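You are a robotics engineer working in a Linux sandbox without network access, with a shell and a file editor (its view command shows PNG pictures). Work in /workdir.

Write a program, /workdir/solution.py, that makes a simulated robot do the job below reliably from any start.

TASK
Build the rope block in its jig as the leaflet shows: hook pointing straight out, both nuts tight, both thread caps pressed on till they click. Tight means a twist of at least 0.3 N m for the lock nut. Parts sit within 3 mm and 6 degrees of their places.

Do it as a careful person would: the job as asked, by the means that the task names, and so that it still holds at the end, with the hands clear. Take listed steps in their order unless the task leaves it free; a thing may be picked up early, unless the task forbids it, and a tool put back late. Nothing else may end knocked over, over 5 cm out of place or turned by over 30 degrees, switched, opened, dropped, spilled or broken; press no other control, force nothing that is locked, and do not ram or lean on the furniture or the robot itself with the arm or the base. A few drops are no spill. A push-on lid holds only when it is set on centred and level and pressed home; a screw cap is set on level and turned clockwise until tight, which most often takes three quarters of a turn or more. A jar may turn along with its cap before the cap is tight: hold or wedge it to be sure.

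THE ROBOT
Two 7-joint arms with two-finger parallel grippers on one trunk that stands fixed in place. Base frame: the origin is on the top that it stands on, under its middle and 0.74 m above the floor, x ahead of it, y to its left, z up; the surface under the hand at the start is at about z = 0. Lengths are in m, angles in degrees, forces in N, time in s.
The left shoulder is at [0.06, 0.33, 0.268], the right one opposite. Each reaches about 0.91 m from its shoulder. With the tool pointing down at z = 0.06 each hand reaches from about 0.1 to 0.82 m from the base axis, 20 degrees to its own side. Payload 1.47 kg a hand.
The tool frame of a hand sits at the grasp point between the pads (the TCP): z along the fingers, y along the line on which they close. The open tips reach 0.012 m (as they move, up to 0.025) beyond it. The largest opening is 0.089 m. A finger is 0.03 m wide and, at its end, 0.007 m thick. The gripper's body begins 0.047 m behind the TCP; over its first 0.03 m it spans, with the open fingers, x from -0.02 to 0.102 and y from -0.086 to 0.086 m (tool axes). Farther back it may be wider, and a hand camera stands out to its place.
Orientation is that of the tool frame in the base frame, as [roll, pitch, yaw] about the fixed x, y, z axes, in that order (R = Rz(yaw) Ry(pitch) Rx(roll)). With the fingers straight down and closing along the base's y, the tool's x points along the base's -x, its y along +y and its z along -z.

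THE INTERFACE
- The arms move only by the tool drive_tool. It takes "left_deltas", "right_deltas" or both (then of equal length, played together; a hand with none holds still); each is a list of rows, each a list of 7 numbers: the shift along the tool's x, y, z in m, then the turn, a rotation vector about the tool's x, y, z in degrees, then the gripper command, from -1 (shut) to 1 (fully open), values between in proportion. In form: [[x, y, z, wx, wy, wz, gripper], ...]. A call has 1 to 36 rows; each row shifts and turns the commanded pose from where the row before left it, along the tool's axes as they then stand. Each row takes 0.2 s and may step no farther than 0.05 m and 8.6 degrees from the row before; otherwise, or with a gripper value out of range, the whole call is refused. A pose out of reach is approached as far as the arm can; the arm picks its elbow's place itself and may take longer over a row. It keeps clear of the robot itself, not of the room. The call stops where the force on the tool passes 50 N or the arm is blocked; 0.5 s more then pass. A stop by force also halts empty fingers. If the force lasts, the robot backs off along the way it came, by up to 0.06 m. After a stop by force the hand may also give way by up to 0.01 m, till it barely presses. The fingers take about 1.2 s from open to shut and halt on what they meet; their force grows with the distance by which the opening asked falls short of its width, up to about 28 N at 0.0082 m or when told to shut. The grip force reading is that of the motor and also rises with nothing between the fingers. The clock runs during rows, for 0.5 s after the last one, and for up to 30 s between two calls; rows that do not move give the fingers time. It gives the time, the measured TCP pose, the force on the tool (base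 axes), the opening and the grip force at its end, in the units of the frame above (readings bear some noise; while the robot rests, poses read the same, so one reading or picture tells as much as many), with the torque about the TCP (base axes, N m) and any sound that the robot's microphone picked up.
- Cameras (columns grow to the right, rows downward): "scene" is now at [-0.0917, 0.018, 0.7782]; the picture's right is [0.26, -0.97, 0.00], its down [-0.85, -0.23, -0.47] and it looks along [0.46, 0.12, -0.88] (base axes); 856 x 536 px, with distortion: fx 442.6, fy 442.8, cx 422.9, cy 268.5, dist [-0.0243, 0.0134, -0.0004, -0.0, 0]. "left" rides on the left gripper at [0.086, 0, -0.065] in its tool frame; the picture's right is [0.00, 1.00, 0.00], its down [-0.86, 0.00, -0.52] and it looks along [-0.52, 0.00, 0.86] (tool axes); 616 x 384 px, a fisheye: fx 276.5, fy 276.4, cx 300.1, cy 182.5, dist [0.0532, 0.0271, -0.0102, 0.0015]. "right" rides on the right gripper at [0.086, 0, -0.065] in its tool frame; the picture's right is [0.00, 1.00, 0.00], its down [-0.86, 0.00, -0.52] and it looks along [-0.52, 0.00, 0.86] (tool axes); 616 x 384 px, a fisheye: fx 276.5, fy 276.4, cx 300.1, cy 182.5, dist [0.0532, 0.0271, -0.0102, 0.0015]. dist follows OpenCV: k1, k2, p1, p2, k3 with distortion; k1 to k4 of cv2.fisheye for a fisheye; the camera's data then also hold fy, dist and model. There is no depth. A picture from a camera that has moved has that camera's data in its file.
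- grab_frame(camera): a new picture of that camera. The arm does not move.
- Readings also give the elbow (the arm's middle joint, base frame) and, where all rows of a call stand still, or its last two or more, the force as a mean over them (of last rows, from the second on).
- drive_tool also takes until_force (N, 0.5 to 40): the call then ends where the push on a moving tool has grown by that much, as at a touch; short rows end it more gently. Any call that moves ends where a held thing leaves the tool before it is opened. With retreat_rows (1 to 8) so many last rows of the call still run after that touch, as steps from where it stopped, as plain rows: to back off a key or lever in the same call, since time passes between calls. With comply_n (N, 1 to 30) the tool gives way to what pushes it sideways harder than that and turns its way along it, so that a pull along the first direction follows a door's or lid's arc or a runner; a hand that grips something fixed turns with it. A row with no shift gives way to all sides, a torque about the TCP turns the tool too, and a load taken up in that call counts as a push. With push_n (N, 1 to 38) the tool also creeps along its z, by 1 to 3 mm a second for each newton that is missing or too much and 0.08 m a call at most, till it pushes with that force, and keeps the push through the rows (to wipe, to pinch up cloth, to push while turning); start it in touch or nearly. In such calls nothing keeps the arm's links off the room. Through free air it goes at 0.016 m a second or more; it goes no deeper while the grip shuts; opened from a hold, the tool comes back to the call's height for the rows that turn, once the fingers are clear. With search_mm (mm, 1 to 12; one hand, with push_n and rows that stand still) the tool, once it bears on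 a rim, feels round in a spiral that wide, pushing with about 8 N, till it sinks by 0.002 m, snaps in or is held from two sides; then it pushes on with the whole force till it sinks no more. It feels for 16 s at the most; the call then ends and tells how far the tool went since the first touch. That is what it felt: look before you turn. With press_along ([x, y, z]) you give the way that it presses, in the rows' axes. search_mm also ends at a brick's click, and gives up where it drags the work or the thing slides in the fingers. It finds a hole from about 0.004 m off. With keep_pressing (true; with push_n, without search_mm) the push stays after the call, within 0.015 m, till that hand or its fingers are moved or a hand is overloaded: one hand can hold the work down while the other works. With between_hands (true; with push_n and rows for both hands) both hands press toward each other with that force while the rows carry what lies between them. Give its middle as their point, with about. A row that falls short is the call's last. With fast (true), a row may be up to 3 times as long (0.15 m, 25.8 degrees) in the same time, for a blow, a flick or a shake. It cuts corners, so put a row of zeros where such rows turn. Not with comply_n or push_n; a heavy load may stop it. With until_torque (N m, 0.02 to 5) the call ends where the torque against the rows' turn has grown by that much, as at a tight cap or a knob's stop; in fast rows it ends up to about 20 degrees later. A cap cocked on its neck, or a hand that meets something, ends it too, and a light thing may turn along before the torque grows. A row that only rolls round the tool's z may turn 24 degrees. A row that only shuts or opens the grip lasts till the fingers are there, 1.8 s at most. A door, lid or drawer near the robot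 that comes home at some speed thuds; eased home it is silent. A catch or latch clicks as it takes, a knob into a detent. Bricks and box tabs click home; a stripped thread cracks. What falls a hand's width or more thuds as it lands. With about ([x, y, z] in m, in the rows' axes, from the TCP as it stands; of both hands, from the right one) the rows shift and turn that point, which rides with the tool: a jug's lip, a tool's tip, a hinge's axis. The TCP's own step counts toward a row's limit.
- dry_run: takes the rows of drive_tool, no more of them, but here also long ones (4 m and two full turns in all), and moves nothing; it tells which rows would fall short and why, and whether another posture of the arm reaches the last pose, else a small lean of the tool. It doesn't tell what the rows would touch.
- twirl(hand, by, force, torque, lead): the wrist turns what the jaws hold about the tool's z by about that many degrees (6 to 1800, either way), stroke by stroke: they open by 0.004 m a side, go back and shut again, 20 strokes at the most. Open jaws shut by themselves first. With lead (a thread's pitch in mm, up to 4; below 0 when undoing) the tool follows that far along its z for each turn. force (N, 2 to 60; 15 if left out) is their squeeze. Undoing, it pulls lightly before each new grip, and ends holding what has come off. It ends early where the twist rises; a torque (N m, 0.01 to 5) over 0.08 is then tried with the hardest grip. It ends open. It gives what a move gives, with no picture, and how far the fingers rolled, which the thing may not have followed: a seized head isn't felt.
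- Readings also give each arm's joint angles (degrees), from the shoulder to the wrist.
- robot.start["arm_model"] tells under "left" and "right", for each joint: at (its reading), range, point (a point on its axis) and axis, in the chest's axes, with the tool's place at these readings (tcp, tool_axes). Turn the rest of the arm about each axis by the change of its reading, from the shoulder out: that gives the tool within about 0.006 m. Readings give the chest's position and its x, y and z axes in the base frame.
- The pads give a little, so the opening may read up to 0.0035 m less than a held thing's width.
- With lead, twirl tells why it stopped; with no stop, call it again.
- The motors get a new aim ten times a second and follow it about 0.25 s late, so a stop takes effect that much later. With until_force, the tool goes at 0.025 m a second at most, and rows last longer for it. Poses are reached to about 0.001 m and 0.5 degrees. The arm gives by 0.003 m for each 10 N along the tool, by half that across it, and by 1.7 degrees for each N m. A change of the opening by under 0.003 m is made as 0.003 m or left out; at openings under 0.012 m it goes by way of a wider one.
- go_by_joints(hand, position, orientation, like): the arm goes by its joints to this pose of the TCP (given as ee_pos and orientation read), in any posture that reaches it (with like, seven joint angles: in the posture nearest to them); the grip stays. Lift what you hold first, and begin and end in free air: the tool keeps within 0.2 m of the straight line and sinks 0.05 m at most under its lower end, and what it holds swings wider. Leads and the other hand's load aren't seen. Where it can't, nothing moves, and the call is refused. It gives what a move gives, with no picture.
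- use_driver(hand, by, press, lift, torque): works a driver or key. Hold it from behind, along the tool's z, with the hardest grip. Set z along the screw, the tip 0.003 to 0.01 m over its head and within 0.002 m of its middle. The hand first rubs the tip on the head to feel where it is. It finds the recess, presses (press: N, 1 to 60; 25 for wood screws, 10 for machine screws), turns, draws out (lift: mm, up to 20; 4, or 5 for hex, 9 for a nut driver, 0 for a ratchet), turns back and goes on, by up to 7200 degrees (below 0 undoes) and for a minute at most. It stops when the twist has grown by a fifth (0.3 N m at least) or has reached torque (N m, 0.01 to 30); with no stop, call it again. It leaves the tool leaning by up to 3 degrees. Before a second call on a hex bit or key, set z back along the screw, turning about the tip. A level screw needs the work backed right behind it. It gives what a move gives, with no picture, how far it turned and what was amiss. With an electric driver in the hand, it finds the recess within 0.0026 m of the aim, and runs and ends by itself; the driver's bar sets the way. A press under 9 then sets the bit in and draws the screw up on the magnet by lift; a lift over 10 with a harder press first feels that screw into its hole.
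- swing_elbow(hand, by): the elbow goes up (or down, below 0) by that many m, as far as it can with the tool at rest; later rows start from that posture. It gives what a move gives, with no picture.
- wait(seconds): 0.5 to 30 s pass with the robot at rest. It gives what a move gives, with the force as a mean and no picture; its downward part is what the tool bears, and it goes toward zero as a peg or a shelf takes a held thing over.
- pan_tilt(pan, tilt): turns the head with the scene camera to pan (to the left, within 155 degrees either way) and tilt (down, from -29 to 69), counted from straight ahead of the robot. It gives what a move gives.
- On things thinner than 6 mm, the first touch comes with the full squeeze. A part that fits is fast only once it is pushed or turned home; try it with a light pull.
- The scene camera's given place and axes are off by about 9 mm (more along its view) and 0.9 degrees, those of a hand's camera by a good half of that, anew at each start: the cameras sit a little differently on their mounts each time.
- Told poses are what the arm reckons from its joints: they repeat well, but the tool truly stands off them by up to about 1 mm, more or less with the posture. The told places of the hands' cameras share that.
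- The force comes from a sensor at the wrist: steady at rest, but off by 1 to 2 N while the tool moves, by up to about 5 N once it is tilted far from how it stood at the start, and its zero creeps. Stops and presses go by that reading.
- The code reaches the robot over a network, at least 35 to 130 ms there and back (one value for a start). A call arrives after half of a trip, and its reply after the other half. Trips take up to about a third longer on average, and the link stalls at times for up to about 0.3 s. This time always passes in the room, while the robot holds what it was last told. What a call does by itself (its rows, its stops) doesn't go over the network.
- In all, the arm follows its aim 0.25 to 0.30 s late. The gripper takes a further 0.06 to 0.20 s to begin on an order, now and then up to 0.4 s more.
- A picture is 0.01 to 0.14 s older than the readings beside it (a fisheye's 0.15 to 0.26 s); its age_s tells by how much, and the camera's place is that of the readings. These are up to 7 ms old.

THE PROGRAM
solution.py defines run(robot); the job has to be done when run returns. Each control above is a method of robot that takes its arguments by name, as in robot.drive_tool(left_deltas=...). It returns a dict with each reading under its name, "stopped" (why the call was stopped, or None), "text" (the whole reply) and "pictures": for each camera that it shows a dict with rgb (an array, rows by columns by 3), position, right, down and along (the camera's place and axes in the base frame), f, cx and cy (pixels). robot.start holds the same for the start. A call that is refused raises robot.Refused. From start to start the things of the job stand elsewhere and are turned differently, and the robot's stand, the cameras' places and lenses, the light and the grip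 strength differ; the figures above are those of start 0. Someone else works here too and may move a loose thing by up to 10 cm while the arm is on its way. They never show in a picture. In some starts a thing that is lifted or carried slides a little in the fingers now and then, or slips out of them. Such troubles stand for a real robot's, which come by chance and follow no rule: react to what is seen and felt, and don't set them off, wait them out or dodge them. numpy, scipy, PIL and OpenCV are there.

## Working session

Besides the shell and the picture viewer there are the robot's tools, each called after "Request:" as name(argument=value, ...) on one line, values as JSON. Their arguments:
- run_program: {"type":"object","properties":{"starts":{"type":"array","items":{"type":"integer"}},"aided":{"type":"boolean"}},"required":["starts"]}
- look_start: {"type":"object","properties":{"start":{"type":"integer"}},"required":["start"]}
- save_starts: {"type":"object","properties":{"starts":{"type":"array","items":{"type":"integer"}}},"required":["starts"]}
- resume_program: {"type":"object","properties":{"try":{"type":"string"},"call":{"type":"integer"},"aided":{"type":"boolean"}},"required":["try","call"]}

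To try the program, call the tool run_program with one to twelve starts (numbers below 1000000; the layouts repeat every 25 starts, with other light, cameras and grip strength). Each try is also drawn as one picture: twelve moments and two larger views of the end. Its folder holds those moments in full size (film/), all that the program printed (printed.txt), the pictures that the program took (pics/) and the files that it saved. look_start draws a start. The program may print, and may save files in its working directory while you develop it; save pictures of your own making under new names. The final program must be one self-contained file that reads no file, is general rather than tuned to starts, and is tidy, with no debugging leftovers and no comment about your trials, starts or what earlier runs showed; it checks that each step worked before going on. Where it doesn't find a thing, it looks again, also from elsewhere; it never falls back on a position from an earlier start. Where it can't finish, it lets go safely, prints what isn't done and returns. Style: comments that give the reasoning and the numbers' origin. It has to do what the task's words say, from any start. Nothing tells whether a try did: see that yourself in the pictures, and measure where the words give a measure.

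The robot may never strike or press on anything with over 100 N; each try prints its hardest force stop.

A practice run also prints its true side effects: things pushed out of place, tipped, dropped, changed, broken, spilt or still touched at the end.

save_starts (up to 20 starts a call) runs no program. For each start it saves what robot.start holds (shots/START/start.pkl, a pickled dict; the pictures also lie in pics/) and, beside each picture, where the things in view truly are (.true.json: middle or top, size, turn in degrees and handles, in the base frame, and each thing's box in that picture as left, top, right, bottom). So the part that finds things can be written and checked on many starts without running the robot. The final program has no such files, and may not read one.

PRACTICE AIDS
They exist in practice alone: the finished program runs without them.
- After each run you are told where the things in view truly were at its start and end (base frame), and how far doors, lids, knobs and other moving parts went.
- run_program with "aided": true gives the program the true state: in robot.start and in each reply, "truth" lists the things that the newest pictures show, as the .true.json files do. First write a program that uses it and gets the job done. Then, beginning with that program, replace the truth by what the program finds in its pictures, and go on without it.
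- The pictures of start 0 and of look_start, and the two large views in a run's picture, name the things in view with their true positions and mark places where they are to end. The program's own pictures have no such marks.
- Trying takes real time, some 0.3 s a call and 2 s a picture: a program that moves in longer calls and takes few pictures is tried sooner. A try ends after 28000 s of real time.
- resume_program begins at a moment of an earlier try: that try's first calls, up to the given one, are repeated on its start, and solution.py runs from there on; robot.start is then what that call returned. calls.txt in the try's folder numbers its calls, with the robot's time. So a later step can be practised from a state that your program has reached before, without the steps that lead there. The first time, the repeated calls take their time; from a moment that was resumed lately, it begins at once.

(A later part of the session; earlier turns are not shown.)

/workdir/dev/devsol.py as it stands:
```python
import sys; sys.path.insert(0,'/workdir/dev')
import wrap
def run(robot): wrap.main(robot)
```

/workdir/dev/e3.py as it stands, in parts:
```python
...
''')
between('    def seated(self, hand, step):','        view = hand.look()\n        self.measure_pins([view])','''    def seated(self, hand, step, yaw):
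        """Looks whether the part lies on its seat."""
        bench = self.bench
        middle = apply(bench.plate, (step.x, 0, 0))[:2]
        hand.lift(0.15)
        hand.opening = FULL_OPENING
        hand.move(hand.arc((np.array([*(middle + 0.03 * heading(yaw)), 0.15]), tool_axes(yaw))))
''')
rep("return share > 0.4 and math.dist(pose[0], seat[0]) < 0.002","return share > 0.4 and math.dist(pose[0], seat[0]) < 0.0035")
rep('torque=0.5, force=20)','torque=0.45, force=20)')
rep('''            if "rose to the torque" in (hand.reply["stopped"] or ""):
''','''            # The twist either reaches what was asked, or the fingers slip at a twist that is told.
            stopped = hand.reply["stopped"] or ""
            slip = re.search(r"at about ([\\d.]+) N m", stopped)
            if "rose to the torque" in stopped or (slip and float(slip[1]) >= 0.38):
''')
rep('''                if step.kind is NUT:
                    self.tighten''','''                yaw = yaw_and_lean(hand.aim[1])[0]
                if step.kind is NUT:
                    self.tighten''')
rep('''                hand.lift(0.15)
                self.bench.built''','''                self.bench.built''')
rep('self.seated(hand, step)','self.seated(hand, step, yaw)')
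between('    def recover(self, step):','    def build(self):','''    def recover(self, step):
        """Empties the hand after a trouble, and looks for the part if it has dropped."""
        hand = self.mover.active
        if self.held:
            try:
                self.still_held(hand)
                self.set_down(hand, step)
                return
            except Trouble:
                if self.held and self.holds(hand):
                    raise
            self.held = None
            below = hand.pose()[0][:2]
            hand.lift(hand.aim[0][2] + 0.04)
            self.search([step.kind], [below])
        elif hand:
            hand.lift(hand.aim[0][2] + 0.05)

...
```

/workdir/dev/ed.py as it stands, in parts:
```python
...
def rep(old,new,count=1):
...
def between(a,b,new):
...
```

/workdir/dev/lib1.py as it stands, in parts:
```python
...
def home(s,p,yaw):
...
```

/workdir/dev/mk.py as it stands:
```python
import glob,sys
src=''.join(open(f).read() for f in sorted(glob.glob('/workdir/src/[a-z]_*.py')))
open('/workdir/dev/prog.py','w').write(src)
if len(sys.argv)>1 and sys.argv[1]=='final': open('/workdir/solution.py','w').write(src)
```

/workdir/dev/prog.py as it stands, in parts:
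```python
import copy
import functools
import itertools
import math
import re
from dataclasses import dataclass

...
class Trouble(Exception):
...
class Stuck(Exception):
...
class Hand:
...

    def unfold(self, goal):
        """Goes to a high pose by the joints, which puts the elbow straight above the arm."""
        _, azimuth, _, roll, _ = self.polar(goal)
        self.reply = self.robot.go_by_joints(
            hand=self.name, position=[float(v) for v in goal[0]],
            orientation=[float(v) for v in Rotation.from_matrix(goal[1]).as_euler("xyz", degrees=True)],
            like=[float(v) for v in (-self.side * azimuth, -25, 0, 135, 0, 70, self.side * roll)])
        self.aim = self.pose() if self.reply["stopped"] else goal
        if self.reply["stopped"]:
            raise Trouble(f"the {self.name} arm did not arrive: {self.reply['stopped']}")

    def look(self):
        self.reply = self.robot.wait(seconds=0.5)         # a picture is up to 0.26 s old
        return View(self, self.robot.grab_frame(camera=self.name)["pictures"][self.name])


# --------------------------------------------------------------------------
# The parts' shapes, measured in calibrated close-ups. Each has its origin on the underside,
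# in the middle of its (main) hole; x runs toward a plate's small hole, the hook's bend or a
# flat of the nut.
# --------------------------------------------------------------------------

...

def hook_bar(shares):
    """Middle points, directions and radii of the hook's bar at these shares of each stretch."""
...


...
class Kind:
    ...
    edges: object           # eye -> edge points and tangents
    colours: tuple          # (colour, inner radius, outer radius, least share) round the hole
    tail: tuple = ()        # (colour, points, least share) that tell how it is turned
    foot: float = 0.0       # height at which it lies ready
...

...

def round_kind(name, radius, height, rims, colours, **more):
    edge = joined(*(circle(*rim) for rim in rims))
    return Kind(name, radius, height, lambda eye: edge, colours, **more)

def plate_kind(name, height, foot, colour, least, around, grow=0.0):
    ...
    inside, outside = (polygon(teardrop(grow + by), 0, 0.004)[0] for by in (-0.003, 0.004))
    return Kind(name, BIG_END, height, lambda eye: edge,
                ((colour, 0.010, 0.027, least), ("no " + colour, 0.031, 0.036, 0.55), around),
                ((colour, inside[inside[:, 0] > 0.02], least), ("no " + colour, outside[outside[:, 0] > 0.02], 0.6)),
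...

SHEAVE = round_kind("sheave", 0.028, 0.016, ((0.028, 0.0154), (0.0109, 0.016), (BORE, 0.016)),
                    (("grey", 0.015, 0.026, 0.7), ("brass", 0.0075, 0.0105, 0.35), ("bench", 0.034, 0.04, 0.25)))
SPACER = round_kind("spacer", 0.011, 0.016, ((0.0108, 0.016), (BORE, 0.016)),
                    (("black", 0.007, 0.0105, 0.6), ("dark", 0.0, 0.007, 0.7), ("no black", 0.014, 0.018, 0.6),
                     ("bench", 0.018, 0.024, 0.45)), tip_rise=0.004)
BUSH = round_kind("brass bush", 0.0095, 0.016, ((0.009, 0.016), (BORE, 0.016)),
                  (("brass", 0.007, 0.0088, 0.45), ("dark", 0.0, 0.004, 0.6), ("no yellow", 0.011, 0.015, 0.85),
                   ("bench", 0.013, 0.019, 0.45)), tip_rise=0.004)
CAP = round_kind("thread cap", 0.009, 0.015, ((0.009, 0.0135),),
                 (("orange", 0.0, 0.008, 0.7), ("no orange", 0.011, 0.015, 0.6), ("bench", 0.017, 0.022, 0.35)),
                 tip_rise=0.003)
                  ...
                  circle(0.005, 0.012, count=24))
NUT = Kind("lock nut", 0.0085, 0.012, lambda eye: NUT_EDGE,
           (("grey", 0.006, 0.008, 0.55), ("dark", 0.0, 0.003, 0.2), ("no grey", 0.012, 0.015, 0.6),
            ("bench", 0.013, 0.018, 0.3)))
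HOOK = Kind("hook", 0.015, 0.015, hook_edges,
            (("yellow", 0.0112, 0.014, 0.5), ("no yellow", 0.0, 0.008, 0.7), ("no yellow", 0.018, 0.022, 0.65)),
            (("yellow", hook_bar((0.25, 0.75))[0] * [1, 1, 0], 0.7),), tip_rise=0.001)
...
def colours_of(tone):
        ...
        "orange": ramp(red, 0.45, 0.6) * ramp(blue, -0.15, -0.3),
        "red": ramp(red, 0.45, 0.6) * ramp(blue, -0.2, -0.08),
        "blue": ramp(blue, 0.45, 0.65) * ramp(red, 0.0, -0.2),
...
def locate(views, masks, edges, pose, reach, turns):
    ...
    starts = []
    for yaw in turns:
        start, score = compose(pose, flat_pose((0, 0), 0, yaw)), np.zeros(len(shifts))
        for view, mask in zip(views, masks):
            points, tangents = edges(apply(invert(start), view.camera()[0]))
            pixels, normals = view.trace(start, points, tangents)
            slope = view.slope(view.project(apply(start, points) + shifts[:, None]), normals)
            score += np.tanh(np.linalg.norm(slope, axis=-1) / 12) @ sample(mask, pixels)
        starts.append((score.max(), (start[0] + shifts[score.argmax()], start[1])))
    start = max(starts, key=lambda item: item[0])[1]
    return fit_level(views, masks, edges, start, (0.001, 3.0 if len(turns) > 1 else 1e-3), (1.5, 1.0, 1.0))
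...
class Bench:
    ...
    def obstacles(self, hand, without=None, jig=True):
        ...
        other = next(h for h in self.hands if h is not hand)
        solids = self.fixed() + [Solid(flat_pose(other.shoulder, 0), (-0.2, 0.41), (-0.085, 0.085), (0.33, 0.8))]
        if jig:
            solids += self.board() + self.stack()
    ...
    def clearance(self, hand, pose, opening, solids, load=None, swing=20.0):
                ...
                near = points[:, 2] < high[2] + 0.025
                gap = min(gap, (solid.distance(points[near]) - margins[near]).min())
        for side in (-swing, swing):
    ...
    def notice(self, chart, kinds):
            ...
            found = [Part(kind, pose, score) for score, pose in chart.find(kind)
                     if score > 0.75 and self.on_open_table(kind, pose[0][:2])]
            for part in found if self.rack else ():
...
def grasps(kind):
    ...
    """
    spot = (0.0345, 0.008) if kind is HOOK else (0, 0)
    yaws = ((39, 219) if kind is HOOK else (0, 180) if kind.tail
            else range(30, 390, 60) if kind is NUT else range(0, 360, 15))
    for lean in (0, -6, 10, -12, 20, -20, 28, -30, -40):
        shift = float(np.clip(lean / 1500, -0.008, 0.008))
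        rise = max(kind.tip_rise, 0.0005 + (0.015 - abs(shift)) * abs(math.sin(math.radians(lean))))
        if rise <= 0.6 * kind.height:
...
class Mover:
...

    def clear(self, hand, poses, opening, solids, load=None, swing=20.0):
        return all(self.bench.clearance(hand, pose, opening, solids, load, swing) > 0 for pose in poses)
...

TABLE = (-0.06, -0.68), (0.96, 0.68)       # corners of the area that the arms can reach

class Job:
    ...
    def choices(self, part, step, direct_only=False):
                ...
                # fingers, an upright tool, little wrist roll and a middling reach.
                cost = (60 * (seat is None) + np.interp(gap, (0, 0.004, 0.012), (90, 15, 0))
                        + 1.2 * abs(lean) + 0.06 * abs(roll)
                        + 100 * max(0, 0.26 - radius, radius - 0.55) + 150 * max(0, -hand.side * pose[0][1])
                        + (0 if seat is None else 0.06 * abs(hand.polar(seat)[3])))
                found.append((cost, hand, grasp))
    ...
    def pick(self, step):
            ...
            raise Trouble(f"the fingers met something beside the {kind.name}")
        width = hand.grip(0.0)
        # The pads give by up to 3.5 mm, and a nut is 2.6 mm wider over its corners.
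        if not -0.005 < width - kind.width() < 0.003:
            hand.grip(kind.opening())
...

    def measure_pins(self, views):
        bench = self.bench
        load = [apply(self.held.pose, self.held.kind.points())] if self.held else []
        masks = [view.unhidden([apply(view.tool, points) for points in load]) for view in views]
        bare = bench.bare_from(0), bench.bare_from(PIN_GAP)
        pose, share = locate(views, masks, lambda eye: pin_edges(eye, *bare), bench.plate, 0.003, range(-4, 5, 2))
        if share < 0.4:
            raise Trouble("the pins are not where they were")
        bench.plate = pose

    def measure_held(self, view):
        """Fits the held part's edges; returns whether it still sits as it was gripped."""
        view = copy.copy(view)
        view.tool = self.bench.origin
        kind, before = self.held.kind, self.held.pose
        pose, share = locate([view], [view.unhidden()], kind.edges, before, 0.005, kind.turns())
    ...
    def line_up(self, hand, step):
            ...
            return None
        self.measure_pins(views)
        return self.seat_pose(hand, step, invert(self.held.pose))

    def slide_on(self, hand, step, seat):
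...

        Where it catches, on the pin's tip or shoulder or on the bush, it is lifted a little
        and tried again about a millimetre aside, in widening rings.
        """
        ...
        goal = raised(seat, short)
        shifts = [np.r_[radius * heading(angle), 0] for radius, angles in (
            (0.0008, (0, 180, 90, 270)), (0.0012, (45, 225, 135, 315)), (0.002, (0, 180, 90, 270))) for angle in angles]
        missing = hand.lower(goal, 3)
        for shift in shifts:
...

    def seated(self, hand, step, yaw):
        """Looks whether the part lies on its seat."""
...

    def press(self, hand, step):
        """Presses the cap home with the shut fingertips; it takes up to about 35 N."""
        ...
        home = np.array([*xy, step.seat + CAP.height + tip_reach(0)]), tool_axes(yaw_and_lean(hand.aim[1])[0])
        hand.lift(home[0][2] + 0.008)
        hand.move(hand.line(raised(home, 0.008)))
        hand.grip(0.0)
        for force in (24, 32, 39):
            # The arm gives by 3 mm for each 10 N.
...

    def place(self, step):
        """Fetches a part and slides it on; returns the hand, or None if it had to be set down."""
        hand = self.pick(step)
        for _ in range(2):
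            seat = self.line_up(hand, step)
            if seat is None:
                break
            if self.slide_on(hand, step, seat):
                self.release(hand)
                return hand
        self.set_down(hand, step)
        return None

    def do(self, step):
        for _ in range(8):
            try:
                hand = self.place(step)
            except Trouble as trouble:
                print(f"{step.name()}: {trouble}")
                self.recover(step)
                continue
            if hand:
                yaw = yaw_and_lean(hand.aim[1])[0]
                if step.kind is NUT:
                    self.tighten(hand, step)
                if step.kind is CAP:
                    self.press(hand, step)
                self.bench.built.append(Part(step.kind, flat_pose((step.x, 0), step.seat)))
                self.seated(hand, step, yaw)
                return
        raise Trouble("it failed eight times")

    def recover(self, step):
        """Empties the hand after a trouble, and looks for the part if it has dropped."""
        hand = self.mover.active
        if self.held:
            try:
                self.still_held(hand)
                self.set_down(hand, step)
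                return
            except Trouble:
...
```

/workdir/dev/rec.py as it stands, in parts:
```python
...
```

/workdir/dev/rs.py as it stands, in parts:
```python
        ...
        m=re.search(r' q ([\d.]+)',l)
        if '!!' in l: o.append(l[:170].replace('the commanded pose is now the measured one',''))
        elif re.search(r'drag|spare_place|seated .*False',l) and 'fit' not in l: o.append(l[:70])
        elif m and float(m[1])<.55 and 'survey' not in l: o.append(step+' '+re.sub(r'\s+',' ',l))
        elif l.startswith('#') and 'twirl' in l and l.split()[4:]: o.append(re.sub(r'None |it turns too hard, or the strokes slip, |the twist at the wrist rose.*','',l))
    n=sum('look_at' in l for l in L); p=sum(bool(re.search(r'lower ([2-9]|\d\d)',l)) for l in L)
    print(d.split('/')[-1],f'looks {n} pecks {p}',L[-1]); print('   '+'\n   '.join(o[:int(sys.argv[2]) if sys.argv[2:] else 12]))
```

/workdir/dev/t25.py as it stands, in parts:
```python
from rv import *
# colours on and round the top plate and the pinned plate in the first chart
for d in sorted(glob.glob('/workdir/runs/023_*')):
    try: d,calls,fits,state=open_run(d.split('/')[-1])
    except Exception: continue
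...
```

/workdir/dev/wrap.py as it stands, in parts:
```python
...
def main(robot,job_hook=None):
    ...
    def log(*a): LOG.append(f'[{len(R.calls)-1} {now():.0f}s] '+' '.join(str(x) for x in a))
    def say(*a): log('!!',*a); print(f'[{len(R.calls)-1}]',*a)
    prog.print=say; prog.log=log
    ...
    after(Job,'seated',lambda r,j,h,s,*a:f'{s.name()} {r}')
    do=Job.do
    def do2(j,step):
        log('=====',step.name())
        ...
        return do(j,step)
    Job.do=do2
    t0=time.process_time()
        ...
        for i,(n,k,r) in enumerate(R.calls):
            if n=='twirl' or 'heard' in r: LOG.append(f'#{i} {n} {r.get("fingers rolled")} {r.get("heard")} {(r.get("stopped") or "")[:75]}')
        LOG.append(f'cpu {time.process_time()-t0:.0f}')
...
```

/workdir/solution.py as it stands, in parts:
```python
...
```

```bash
cd /workdir/dev && cat > e30.py <<'E'
from ed import *
rep('import copy\n','import contextlib\nimport copy\n'); rep('import re\n','')
rep('"red": ramp(red, 0.45, 0.6) * ramp(blue, -0.2, -0.08),','"red": ramp(red, 0.6, 0.8) * ramp(blue, -0.2, -0.08),')
rep('if score > 0.75 and self.on_open_table','if score > (0.7 if kind.tail else 0.75) and self.on_open_table')
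rep('gap = min(gap, (solid.distance(points[near]) - margins[near]).min())','gap = (solid.distance(points[near]) - margins[near]).min(initial=gap)')
rep('''        solids = self.fixed() + [Solid(flat_pose(other.shoulder, 0), (-0.2, 0.41), (-0.085, 0.085), (0.33, 0.8))]
''','''        parked = flat_pose(other.shoulder, 0)
        solids = self.fixed() + [Solid(parked, (-0.2, 0.41), (-0.085, 0.085), (0.33, 0.8)),
                                 post(parked, 0.125, 0.39, 0.8, -0.03)]       # its upper arm
''')
between('    def unfold(self, goal):','    def look(self):','''    def unfold(self, goal):
        """Goes to a high pose by the joints, which puts the elbow straight above the arm."""
        _, azimuth, _, roll, _ = self.polar(goal)
        try:
            self.reply = self.robot.go_by_joints(
                hand=self.name, position=[float(v) for v in goal[0]],
                orientation=[float(v) for v in Rotation.from_matrix(goal[1]).as_euler("xyz", degrees=True)],
                like=[float(v) for v in (-self.side * azimuth, -25, 0, 135, 0, 70, self.side * roll)])
        except self.robot.Refused:
            self.move(self.arc(goal))
            return
        self.aim = self.pose() if self.reply["stopped"] else goal
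        if self.reply["stopped"]:
            raise Trouble(f"the {self.name} arm did not arrive: {self.reply['stopped']}")

    def twirl(self, by, lead):
        """Turns a nut clockwise, stroke by stroke; ends with the fingers open."""
        self.reply = self.robot.twirl(hand=self.name, by=by, lead=lead, torque=0.35, force=20)
        self.aim, self.opening = self.pose(), self.reading("grip_width")

''')
# hook grip
rep('''    spot = (0.0345, 0.008) if kind is HOOK else (0, 0)
    yaws = ((39, 219) if''','''    spot = (0.0344, 0.0091) if kind is HOOK else (0, 0)
    yaws = ((37.3, 217.3) if''')
rep('''    for lean in (0, -6, 10, -12, 20, -20, 28, -30, -40):
        shift = float(np.clip(lean / 1500, -0.008, 0.008))
''','''    for lean in (0, -6, 10, -12) + (() if kind is HOOK else (20, -20, 28, -30, -40)):
        shift = 0.0 if kind is HOOK else float(np.clip(lean / 1500, -0.008, 0.008))
''')
rep('''    def clear(self, hand, poses,''','''    def failures_near(self, hand, pose):
        return sum(hand is h and math.dist(pose[0][:2], p[0][:2]) < 0.06 for h, p in self.failed)

    def clear(self, hand, poses,''')
rep('''                cost = (60 * (seat is None) + np.interp(gap, (0, 0.004, 0.012), (90, 15, 0))
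                        + 1.2 * abs(lean) + 0.06 * abs(roll)
''','''                cost = (60 * (seat is None) + np.interp(gap, (0, 0.004, 0.012), (90, 15, 0))
                        + 1.2 * abs(lean) + (0.06 if radius > 0.2 else 0.3) * abs(roll)
                        + (15 + 0.1 * abs(roll)) * self.mover.failures_near(hand, pose)
''')
rep('''round the
                # fingers, an upright tool, little wrist roll and a middling reach.''','''round the
                # fingers, an upright tool, little wrist roll (above all with the elbow folded), no
                # arm that has failed there, and a middling reach.''')
# pins
between('    def measure_pins(self, views):','    def measure_held','''    def measure_pins(self, views):
        """Fits the pinned plate's pose to the bare pins; returns whether they were seen."""
        bench = self.bench
        load = [apply(self.held.pose, self.held.kind.points())] if self.held else []
        masks = [view.unhidden([apply(view.tool, points) for points in load]) for view in views]
        bare = bench.bare_from(0), bench.bare_from(PIN_GAP)
        if min(bare) > PIN_TOP:
            return False
        turns = range(-4, 5, 2) if max(bare) < PIN_TOP else (0,)        # one pin alone tells no turn
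        pose, share = locate(views, masks, lambda eye: pin_edges(eye, *bare), bench.plate, 0.003, turns)
        if share > 0.4:
            bench.plate = pose
        return share > 0.4

''')
rep('''        self.measure_pins(views)
        return self.seat_pose''','''        if not self.measure_pins(views):
            raise Trouble("the pins are not where they were")
        return self.seat_pose''')
rep('''        Where it catches, on the pin's tip or shoulder or on the bush, it is lifted a little
        and tried again about a millimetre aside, in widening rings.''','''        Where it catches, on the pin's tip or shoulder or on the bush, it is lifted a little and
        tried again aside, in widening rings of points closer together than the play is wide.''')
rep('''        shifts = [np.r_[radius * heading(angle), 0] for radius, angles in (
            (0.0008, (0, 180, 90, 270)), (0.0012, (45, 225, 135, 315)), (0.002, (0, 180, 90, 270))) for angle in angles]
''','''        shifts = [np.r_[0.00065 * ring * heading(60 * k / ring + side), 0]
                  for ring in (1, 2, 3) for k in range(3 * ring) for side in (0, 180)]
''')
between('    def seated(self','    def press(self','''    def seated(self, hand, step):
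        """Looks whether the colours of the part's top show round its pin, at the right height."""
        bench, kind = self.bench, step.kind
        yaw = yaw_and_lean(hand.aim[1])[0]
        middle = apply(bench.plate, (step.x, 0, 0))[:2]
        hand.lift(0.15)
        hand.opening = FULL_OPENING
        bench.built.append(Part(kind, step.pose()))
        for aside in (0.0, 0.03):
            hand.move(hand.arc((np.r_[middle + 0.03 * heading(yaw) + aside * heading(yaw + 90), 0.15], tool_axes(yaw))))
            view = hand.look()
            self.measure_pins([view])
            top = raised(compose(bench.plate, step.pose()), kind.height)
            pins = [post(bench.plate, 0.006, top[0][2], PIN_TOP, x).points() for x in (0, PIN_GAP)]
            mask, colours = view.unhidden([] if kind is CAP else pins, margin=1), colours_of(view.tone)
            pixels = view.project(apply(top, ring(*kind.top[1:])))
            # The share is 0.7 or more with the part there, and 0.35 at most without it.
            if np.average(sample(colours[kind.top[0]], pixels), weights=sample(mask, pixels) + 1e-6) > 0.5:
                return True
        bench.built.pop()
        return False

    def twist(self, hand):
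        """Turns the shut fingers on the nut; returns the greatest twist that they kept up.

        A brisk stroke tightens most. The slow one after it passes all of a flat and a corner
        and reads the wrist's sensor at rest, until the twist is a tenth above what is asked.
        """
        radius, azimuth, z, roll, _ = hand.polar(hand.aim)
        hand.opening = NUT.opening()
        hand.move(hand.arc(hand.from_polar(radius, azimuth, z, np.clip(roll, 40, 150), 0)), rest=1)
        (place, axes), zero, twist = hand.aim, hand.reading("moment")[2], 0.0
        hand.grip(0.0)
        hand.follow([(place, axes @ turn("z", angle)) for angle in range(23, 116, 23)])
        for angle in range(118, 185, 3):
            hand.follow([(place, axes @ turn("z", angle))])
            twist = max(twist, hand.reading("moment")[2] - zero)
            if twist >= 1.1 * TIGHT:
                break
        hand.grip(NUT.opening())
        return twist

    def tighten(self, hand, step):
        """Runs the nut down its thread, six turns of 1.5 mm, and tightens it."""
        xy = apply(self.bench.plate, (step.x, 0, 0))[:2]
        hand.opening = NUT.opening()
        hand.move(hand.line((np.r_[xy, hand.aim[0][2]], hand.aim[1])))
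        for lap in range(8):
            # The tips go down with the nut, 3 mm a lap, but must stay above the top plate.
            tips = max(step.rest + 0.002 - 0.003 * lap, step.seat + 0.0035)
            hand.lower((np.r_[xy, tips + tip_reach(NUT.width())], tool_axes(yaw_and_lean(hand.aim[1])[0])), 6)
            if lap >= 3 and self.twist(hand) >= TIGHT:
                hand.lift(0.15)
                self.bench.built[-1].pose[0][2] = step.seat
                return
            hand.twirl(720, 1.5)
        raise Trouble("the nut does not get tight")

''')
rep('''        hand.lift(home[0][2] + 0.008)
        hand.move(hand.line(raised(home, 0.008)))
        hand.grip(0.0)
''','''        hand.grip(0.0)
        hand.move(hand.line(raised(home, 0.008)))
''')
between('    def place(self, step):',None,'''    def place(self, step):
        """Fetches a part and slides it on. One that sits badly in the fingers is set down instead."""
        hand = self.pick(step)
        for _ in range(2):
            seat = self.line_up(hand, step)
            if seat is None:
                break
            if self.slide_on(hand, step, seat):
                self.release(hand)
                return
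        self.set_down(hand, step)

    def empty_hand(self, step):
        """After a trouble: sets down what the hand still holds, and lifts it clear."""
        hand = self.mover.active
        for _ in range(3):
            hand.lift(min(hand.aim[0][2] + 0.045, 0.16))
            if not (self.held and self.holds(hand)):
                self.held = None
                return
            with contextlib.suppress(Trouble):
                self.set_down(hand, step)
        if self.held:
            raise Stuck(f"there is no way to set the {step.kind.name} down")

    def put_on(self, step):
        """Tries until the part is seen on its pin; returns the hand that put it there."""
        for _ in range(10):
            try:
                self.place(step)
            except Trouble as trouble:
                print(f"{step.name()}: {trouble}")
                self.empty_hand(step)
            hand = self.mover.active
            below = hand.aim[0][:2]
            if math.dist(below, apply(self.bench.plate, (step.x, 0, 0))[:2]) < 0.045 and self.seated(hand, step):
                return hand
            self.search([step.kind], [below])       # for one that has dropped
        raise Stuck(f"the {step.kind.name} does not get onto its pin")

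    def build(self):
        self.survey()
        while self.steps:
            step = self.steps[0]
            hand = self.put_on(step)
            if step.kind is NUT:
                self.tighten(hand, step)
            if step.kind is CAP:
                self.press(hand, step)
            self.steps.pop(0)

    def leave(self):
        """Lets go of anything still held, right on what lies below, and takes the hand clear."""
        hand = self.mover.active
        if self.held:
            hand.lower(raised(hand.aim, 0.025 - hand.aim[0][2]), 3)
            self.release(hand)
        if hand:
            hand.lift(0.15)
            self.mover.park()


def run(robot):
    job = Job(robot)
    try:
        job.build()
        print("The rope block is built.")
    except (Trouble, Stuck, robot.Refused) as trouble:
        print(f"Stopped: {trouble}. Not done: {job.steps[0].name()} and the {len(job.steps) - 1} steps after it.")
    with contextlib.suppress(Trouble, robot.Refused):
        job.leave()
''')
rep('''TABLE = (-0.06''','''TIGHT = 0.3                                # N m, as the task asks
TABLE = (-0.06''')
# the ring on top that tells a part from the one below it
rep('''    colours: tuple          # (colour, inner radius, outer radius, least share) round the hole
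''','''    top: tuple              # (colour, inner radius, outer radius) that tells it from the part below it
    colours: tuple          # (colour, inner radius, outer radius, least share) round the hole
''')
rep('def round_kind(name, radius, height, rims, colours, **more):','def round_kind(name, radius, height, rims, top, colours, **more):')
rep('lambda eye: edge, colours, **more)','lambda eye: edge, top, colours, **more)')
rep('''    return Kind(name, BIG_END, height, lambda eye: edge,
''','''    return Kind(name, BIG_END, height, lambda eye: edge, (colour, 0.0078, 0.010),
''')
rep('''(0.0109, 0.016), (BORE, 0.016)),
''','''(0.0109, 0.016), (BORE, 0.016)), ("brass", 0.0078, 0.010),
''')
rep('''((0.0108, 0.016), (BORE, 0.016)),
''','''((0.0108, 0.016), (BORE, 0.016)), ("black", 0.0075, 0.010),
''')
rep('''((0.009, 0.016), (BORE, 0.016)),
''','''((0.009, 0.016), (BORE, 0.016)), ("brass", 0.007, 0.0086),
''')
rep('''((0.009, 0.0135),),
''','''((0.009, 0.0135),), ("orange", 0.0, 0.007),
''')
rep('''lambda eye: NUT_EDGE,
''','''lambda eye: NUT_EDGE, ("grey", 0.006, 0.008),
''')
rep('''0.015, hook_edges,
''','''0.015, hook_edges, ("yellow", 0.0112, 0.014),
''')
E
python3 e30.py && python3 mk.py && grep -n "walled\|def ring" prog.py && python3 t25.py | sed 's/.*\] \[np/[np/' | tr '\n' ' '
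```

```text
461:def walled(edge, height, eye):
502:def ring(inner, outer, x=0.0):
659:    def ring_share(self, colour, inner, outer):
[np.float64(0.84)] [] [np.float64(0.85)] [] [np.float64(0.87)] [] [np.float64(0.86)] [] [np.float64(0.85)] [] [np.float64(0.85)] [] [np.float64(0.87)] [] [np.float64(0.83)] [] [np.float64(0.86)] [] [np.float64(0.85)] [] 
```

```bash
cd /workdir/dev && python3 - <<'E'
from ed import *
between('def walled(','def hook_bar(','')
between('    for yaw in turns:\n        start, score','    start = max(starts','''    for yaw in turns:
        start, score = compose(pose, flat_pose((0, 0), 0, yaw)), np.zeros(len(shifts))
        for view, mask in zip(views, masks):
            points, tangents = edges(apply(invert(start), view.camera()[0]))
            pixels = view.project(apply(start, points) + shifts[:, None])
            slope = np.linalg.norm(view.slope(pixels, view.trace(start, points, tangents)[1]), axis=-1)
            score += ((np.tanh(slope / 12) - 0.5) * sample(mask, pixels)).sum(1)      # hidden points are neutral
        starts.append((score.max(), (start[0] + shifts[score.argmax()], start[1])))
''')
E
python3 mk.py; cat > t26.py <<'E'
from rv import *
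ims=[]
for d in sorted(glob.glob('/workdir/runs/023_*'))+glob.glob('/workdir/runs/022_start1'):
    try: d,calls,fits,state=open_run(d.split('/')[-1])
    except Exception: continue
    L=open(d+'/log.txt').read().splitlines(); H,V=views(calls,state); o=[]
    for i,f in enumerate(fits):
        if f['who']=='measure_held':
            k=sum('=====' in l for l in L[:f['line']])-1; kind=STEPS[k].kind; v=copy.copy(V[f['calls'][0]]); tool=v.tool; v.tool=flat_pose((0,0),0)
            p,q=locate([v],[v.unhidden()],kind.edges,f['start'],.005,kind.turns()); e=compose(invert(f['pose']),p)
            if np.linalg.norm(e[0])>.0003 or kind is HOOK:
                n=compose(invert(f['start']),p); n0=compose(invert(f['start']),f['pose'])
                o.append(f"{kind.name[:4]} old {(n0[0][:2]*1e3).round(1)} {bearing(n0[1][:,0]):.1f} {f['q']:.2f} new {(n[0][:2]*1e3).round(1)} {bearing(n[1][:,0]):.1f} {q:.2f}")
    print(d[-3:],' | '.join(o))
E
python3 t26.py
```

```text
200 hook old [ 0.1 -2. ] 1.6 0.77 new [ 0.1 -2. ] 1.6 0.77
202 
203 hook old [ 0.3 -2.2] 1.3 0.81 new [ 0.3 -2.2] 1.3 0.81
206 hook old [0.8 2.5] -3.3 0.66 new [ 0.6 -2.1] 1.8 0.84 | hook old [ 0.9 -4.2] 6.8 0.59 new [ 0.9 -4.8] 7.3 0.58 | hook old [ 0.6 -2.5] 2.2 0.86 new [ 0.6 -2.5] 2.2 0.86
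207 hook old [0.1 3.4] -4.4 0.60 new [ 0.1 -2.4] 1.6 0.89 | hook old [ 1.  -5.6] 7.1 0.69 new [ 1.  -5.6] 7.1 0.69 | hook old [ 0.5 -1.5] 1.4 0.87 new [ 0.5 -1.5] 1.1 0.88 | lock old [-0.1  0. ] -5.5 0.95 new [ 0.2 -0.1] 5.2 0.98
210 hook old [ 0.4 -2.4] 1.9 0.81 new [ 0.4 -2.4] 1.9 0.81
213 hook old [ 0.4 -1.9] 1.5 0.81 new [ 0.4 -1.9] 1.5 0.81
216 
221 hook old [ 0.7 -1.8] 2.2 0.80 new [ 0.7 -1.8] 2.2 0.80
rt5 hook old [0.1 4.7] -5.3 0.62 new [-0.1 -1.7] 1.4 0.85 | hook old [ 0.6 -2.1] 2.0 0.76 new [ 0.6 -2. ] 2.0 0.76 | hook old [0.4 4.7] -4.1 0.54 new [ 0.2 -1. ] 2.0 0.62 | hook old [ 0.  -3.2] 2.7 0.86 new [ 0.  -3.2] 2.7 0.86
rt1 hook old [ 0.3 -2.2] 1.8 0.78 new [ 0.3 -2.2] 1.9 0.78
```

```bash
cd /workdir/dev && (python3 t12.py $(seq 0 12) > /tmp/a.txt 2>&1 & python3 t12.py $(seq 13 24) > /tmp/b.txt 2>&1; wait); cat /tmp/a.txt /tmp/b.txt | sed 's/ gap[0-9]*//g; s/wall [0-9.]* //' | cut -c1-260
```

```text
0 11 llrr[brass  r0.56 roll-156 lean10]ll[hook r0.33 roll-5 lean0 RELAY]rll[sheave r0.17 roll-5 lean10]rrlrl
1 12 llrllrrrlrlrrr
2 8 rrlrr[sheave r0.78 roll-22 lean-20 RELAY]lrll[sheave r0.82 roll-2 lean-40 RELAY]lrr[lock n r0.74 roll6 lean-12]lr[thread r0.33 roll-117 lean-12]
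3 10 llrl[brass  r0.12 roll-2 lean20 RELAY]llrl[spacer r0.13 roll-5 lean20 RELAY]lrlrll
4 12 rlrl[brass  r0.14 roll3 lean20 RELAY]l[sheave r0.18 roll8 lean10]lrlr[sheave r0.52 roll-145 lean20 RELAY]rllll
5 10 rlrll[sheave r0.18 roll-2 lean10]l<DRAG divider plate [0.07 0.   0.  ]>rrr[sheave r0.55 roll-149 lean20 RELAY]rrrlr[thread r0.13 roll-32 lean20 RELAY]
6 12 llrlllrl[spacer r0.34 roll-113 lean-6]l[sheave r0.12 roll-1 lean20 RELAY]rrlrl
7 12 lrrlll<DRAG divider plate [0.07 0.   0.  ]>rrl[sheave r0.17 roll7 lean10]rlrrr
8 10 llrlll<DRAG divider plate [0.07 0.   0.  ]>rr[spacer r0.32 roll-78 lean10]r[sheave r0.53 roll73 lean-6]rrlrr
9 11 rrl[divide r0.71 roll24 lean-6]l[brass  r0.38 roll2 lean10]lrr[divide r0.71 roll-26 lean-6]rrlrrlr
10 11 llrlll<DRAG divider plate [0.07 0.   0.  ]>rl[spacer r0.12 roll-1 lean20 RELAY]lrrl[lock n r0.43 roll-109 lean-6]rl
11 11 llrlll<DRAG divider plate [0.07 0.   0.  ]>rll[sheave r0.16 roll-0 lean10]rlrrr
12 11 llrlllr[divide r0.18 roll-92 lean-12]rlrrl[lock n r0.14 roll144 lean-12]rr
13 12 llrlllrl[spacer r0.18 roll-5 lean10]lrllrr
14 13 llrlllrlrrrrrl
15 10 llrlllrl[spacer r0.18 roll-5 lean10]l[sheave r0.13 roll3 lean20 RELAY]rrrrl
16 12 rrrrrrl[divide r0.71 roll21 lean-6]rr[sheave r0.12 roll-2 lean20 RELAY]lrr[lock n r0.59 roll-140 lean28 RELAY]rl
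17 10 lrrlll<DRAG divider plate [0.07 0.   0.  ]>rl[spacer r0.10 roll5 lean20 RELAY]r[sheave r0.52 roll-26 lean-12]rlllr
18 12 llrr[brass  r0.53 roll-132 lean20 RELAY]rl[hook r0.38 roll10 lean0 RELAY]<DRAG divider plate [0.07 0.   0.  ]>rll[sheave r0.16 roll4 lean10]rrlrr
19 12 llrlll[hook r0.42 roll5 lean-12]<DRAG divider plate [0.07 0.   0.  ]>rl[spacer r0.12 roll-0 lean20 RELAY]lrrrll
20 11 llrrlrrrlrl<DRAG lock nut [ 0.06 -0.04  0.  ]>rrl
21 9 llrrrrrlr[sheave r0.53 roll-32 lean-12]rrrlr
22 11 rlrlllrllrllll
23 9 rlrll[sheave r0.15 roll-6 lean10]l<DRAG divider plate [0.07 0.   0.  ]>rll[sheave r0.15 roll0 lean20 RELAY]rrllr
24 9 llrlllrll[sheave r0.15 roll6 lean10]rrlll
```

```bash
cd /workdir/dev && python3 - <<'E'
s=open('wrap.py').read()
s=s.replace("do=Job.do\n","after(Job,'twist',lambda r,*a:f'{r:.2f}')\n    do=Job.put_on\n").replace("Job.do=do2","Job.put_on=do2")
s=s.replace("""if n=='twirl' or 'heard' in r: LOG.append(f'#{i} {n} {r.get("fingers rolled")} {r.get("heard")} {(r.get("stopped") or "")[:75]}')""","""if n=='twirl' or 'heard' in r: LOG.append(f'#{i} {n} {r.get("fingers rolled")} {r.get("heard")} {(r.get("stopped") or "")[:75]}')""")
s=s.replace("def say(*a): log('!!',*a); print(f'[{len(R.calls)-1}]',*a)","def say(*a): log('!!',*a); print(f'[{len(R.calls)-1}]',str(a[0])[:60] if not str(a[0]).startswith(('Stop','Trace')) else str(a[0])[-200:])")
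open('wrap.py','w').write(s)
s=open('rs.py').read()
s=s.replace("        elif l.startswith('#') and 'twirl' in l and l.split()[4:]: o.append(re.sub(r'None |it turns too hard, or the strokes slip, |the twist at the wrist rose.*','',l))\n","")
s=s.replace("f'looks {n} pecks {p}',L[-1])","f'looks {n} pecks {p} twist',*[l.split()[-1] for l in L if '] twist' in l],L[-1])")
s=s.replace("o.append(l[:170].replace(","o.append(l[:150].replace(' on the ','/').replace(' pin at ','').replace(")
open('rs.py','w').write(s)
E
python3 mk.py; cp devsol.py ../solution.py; python3 -c "import wrap"
```

```text
(no output)
```

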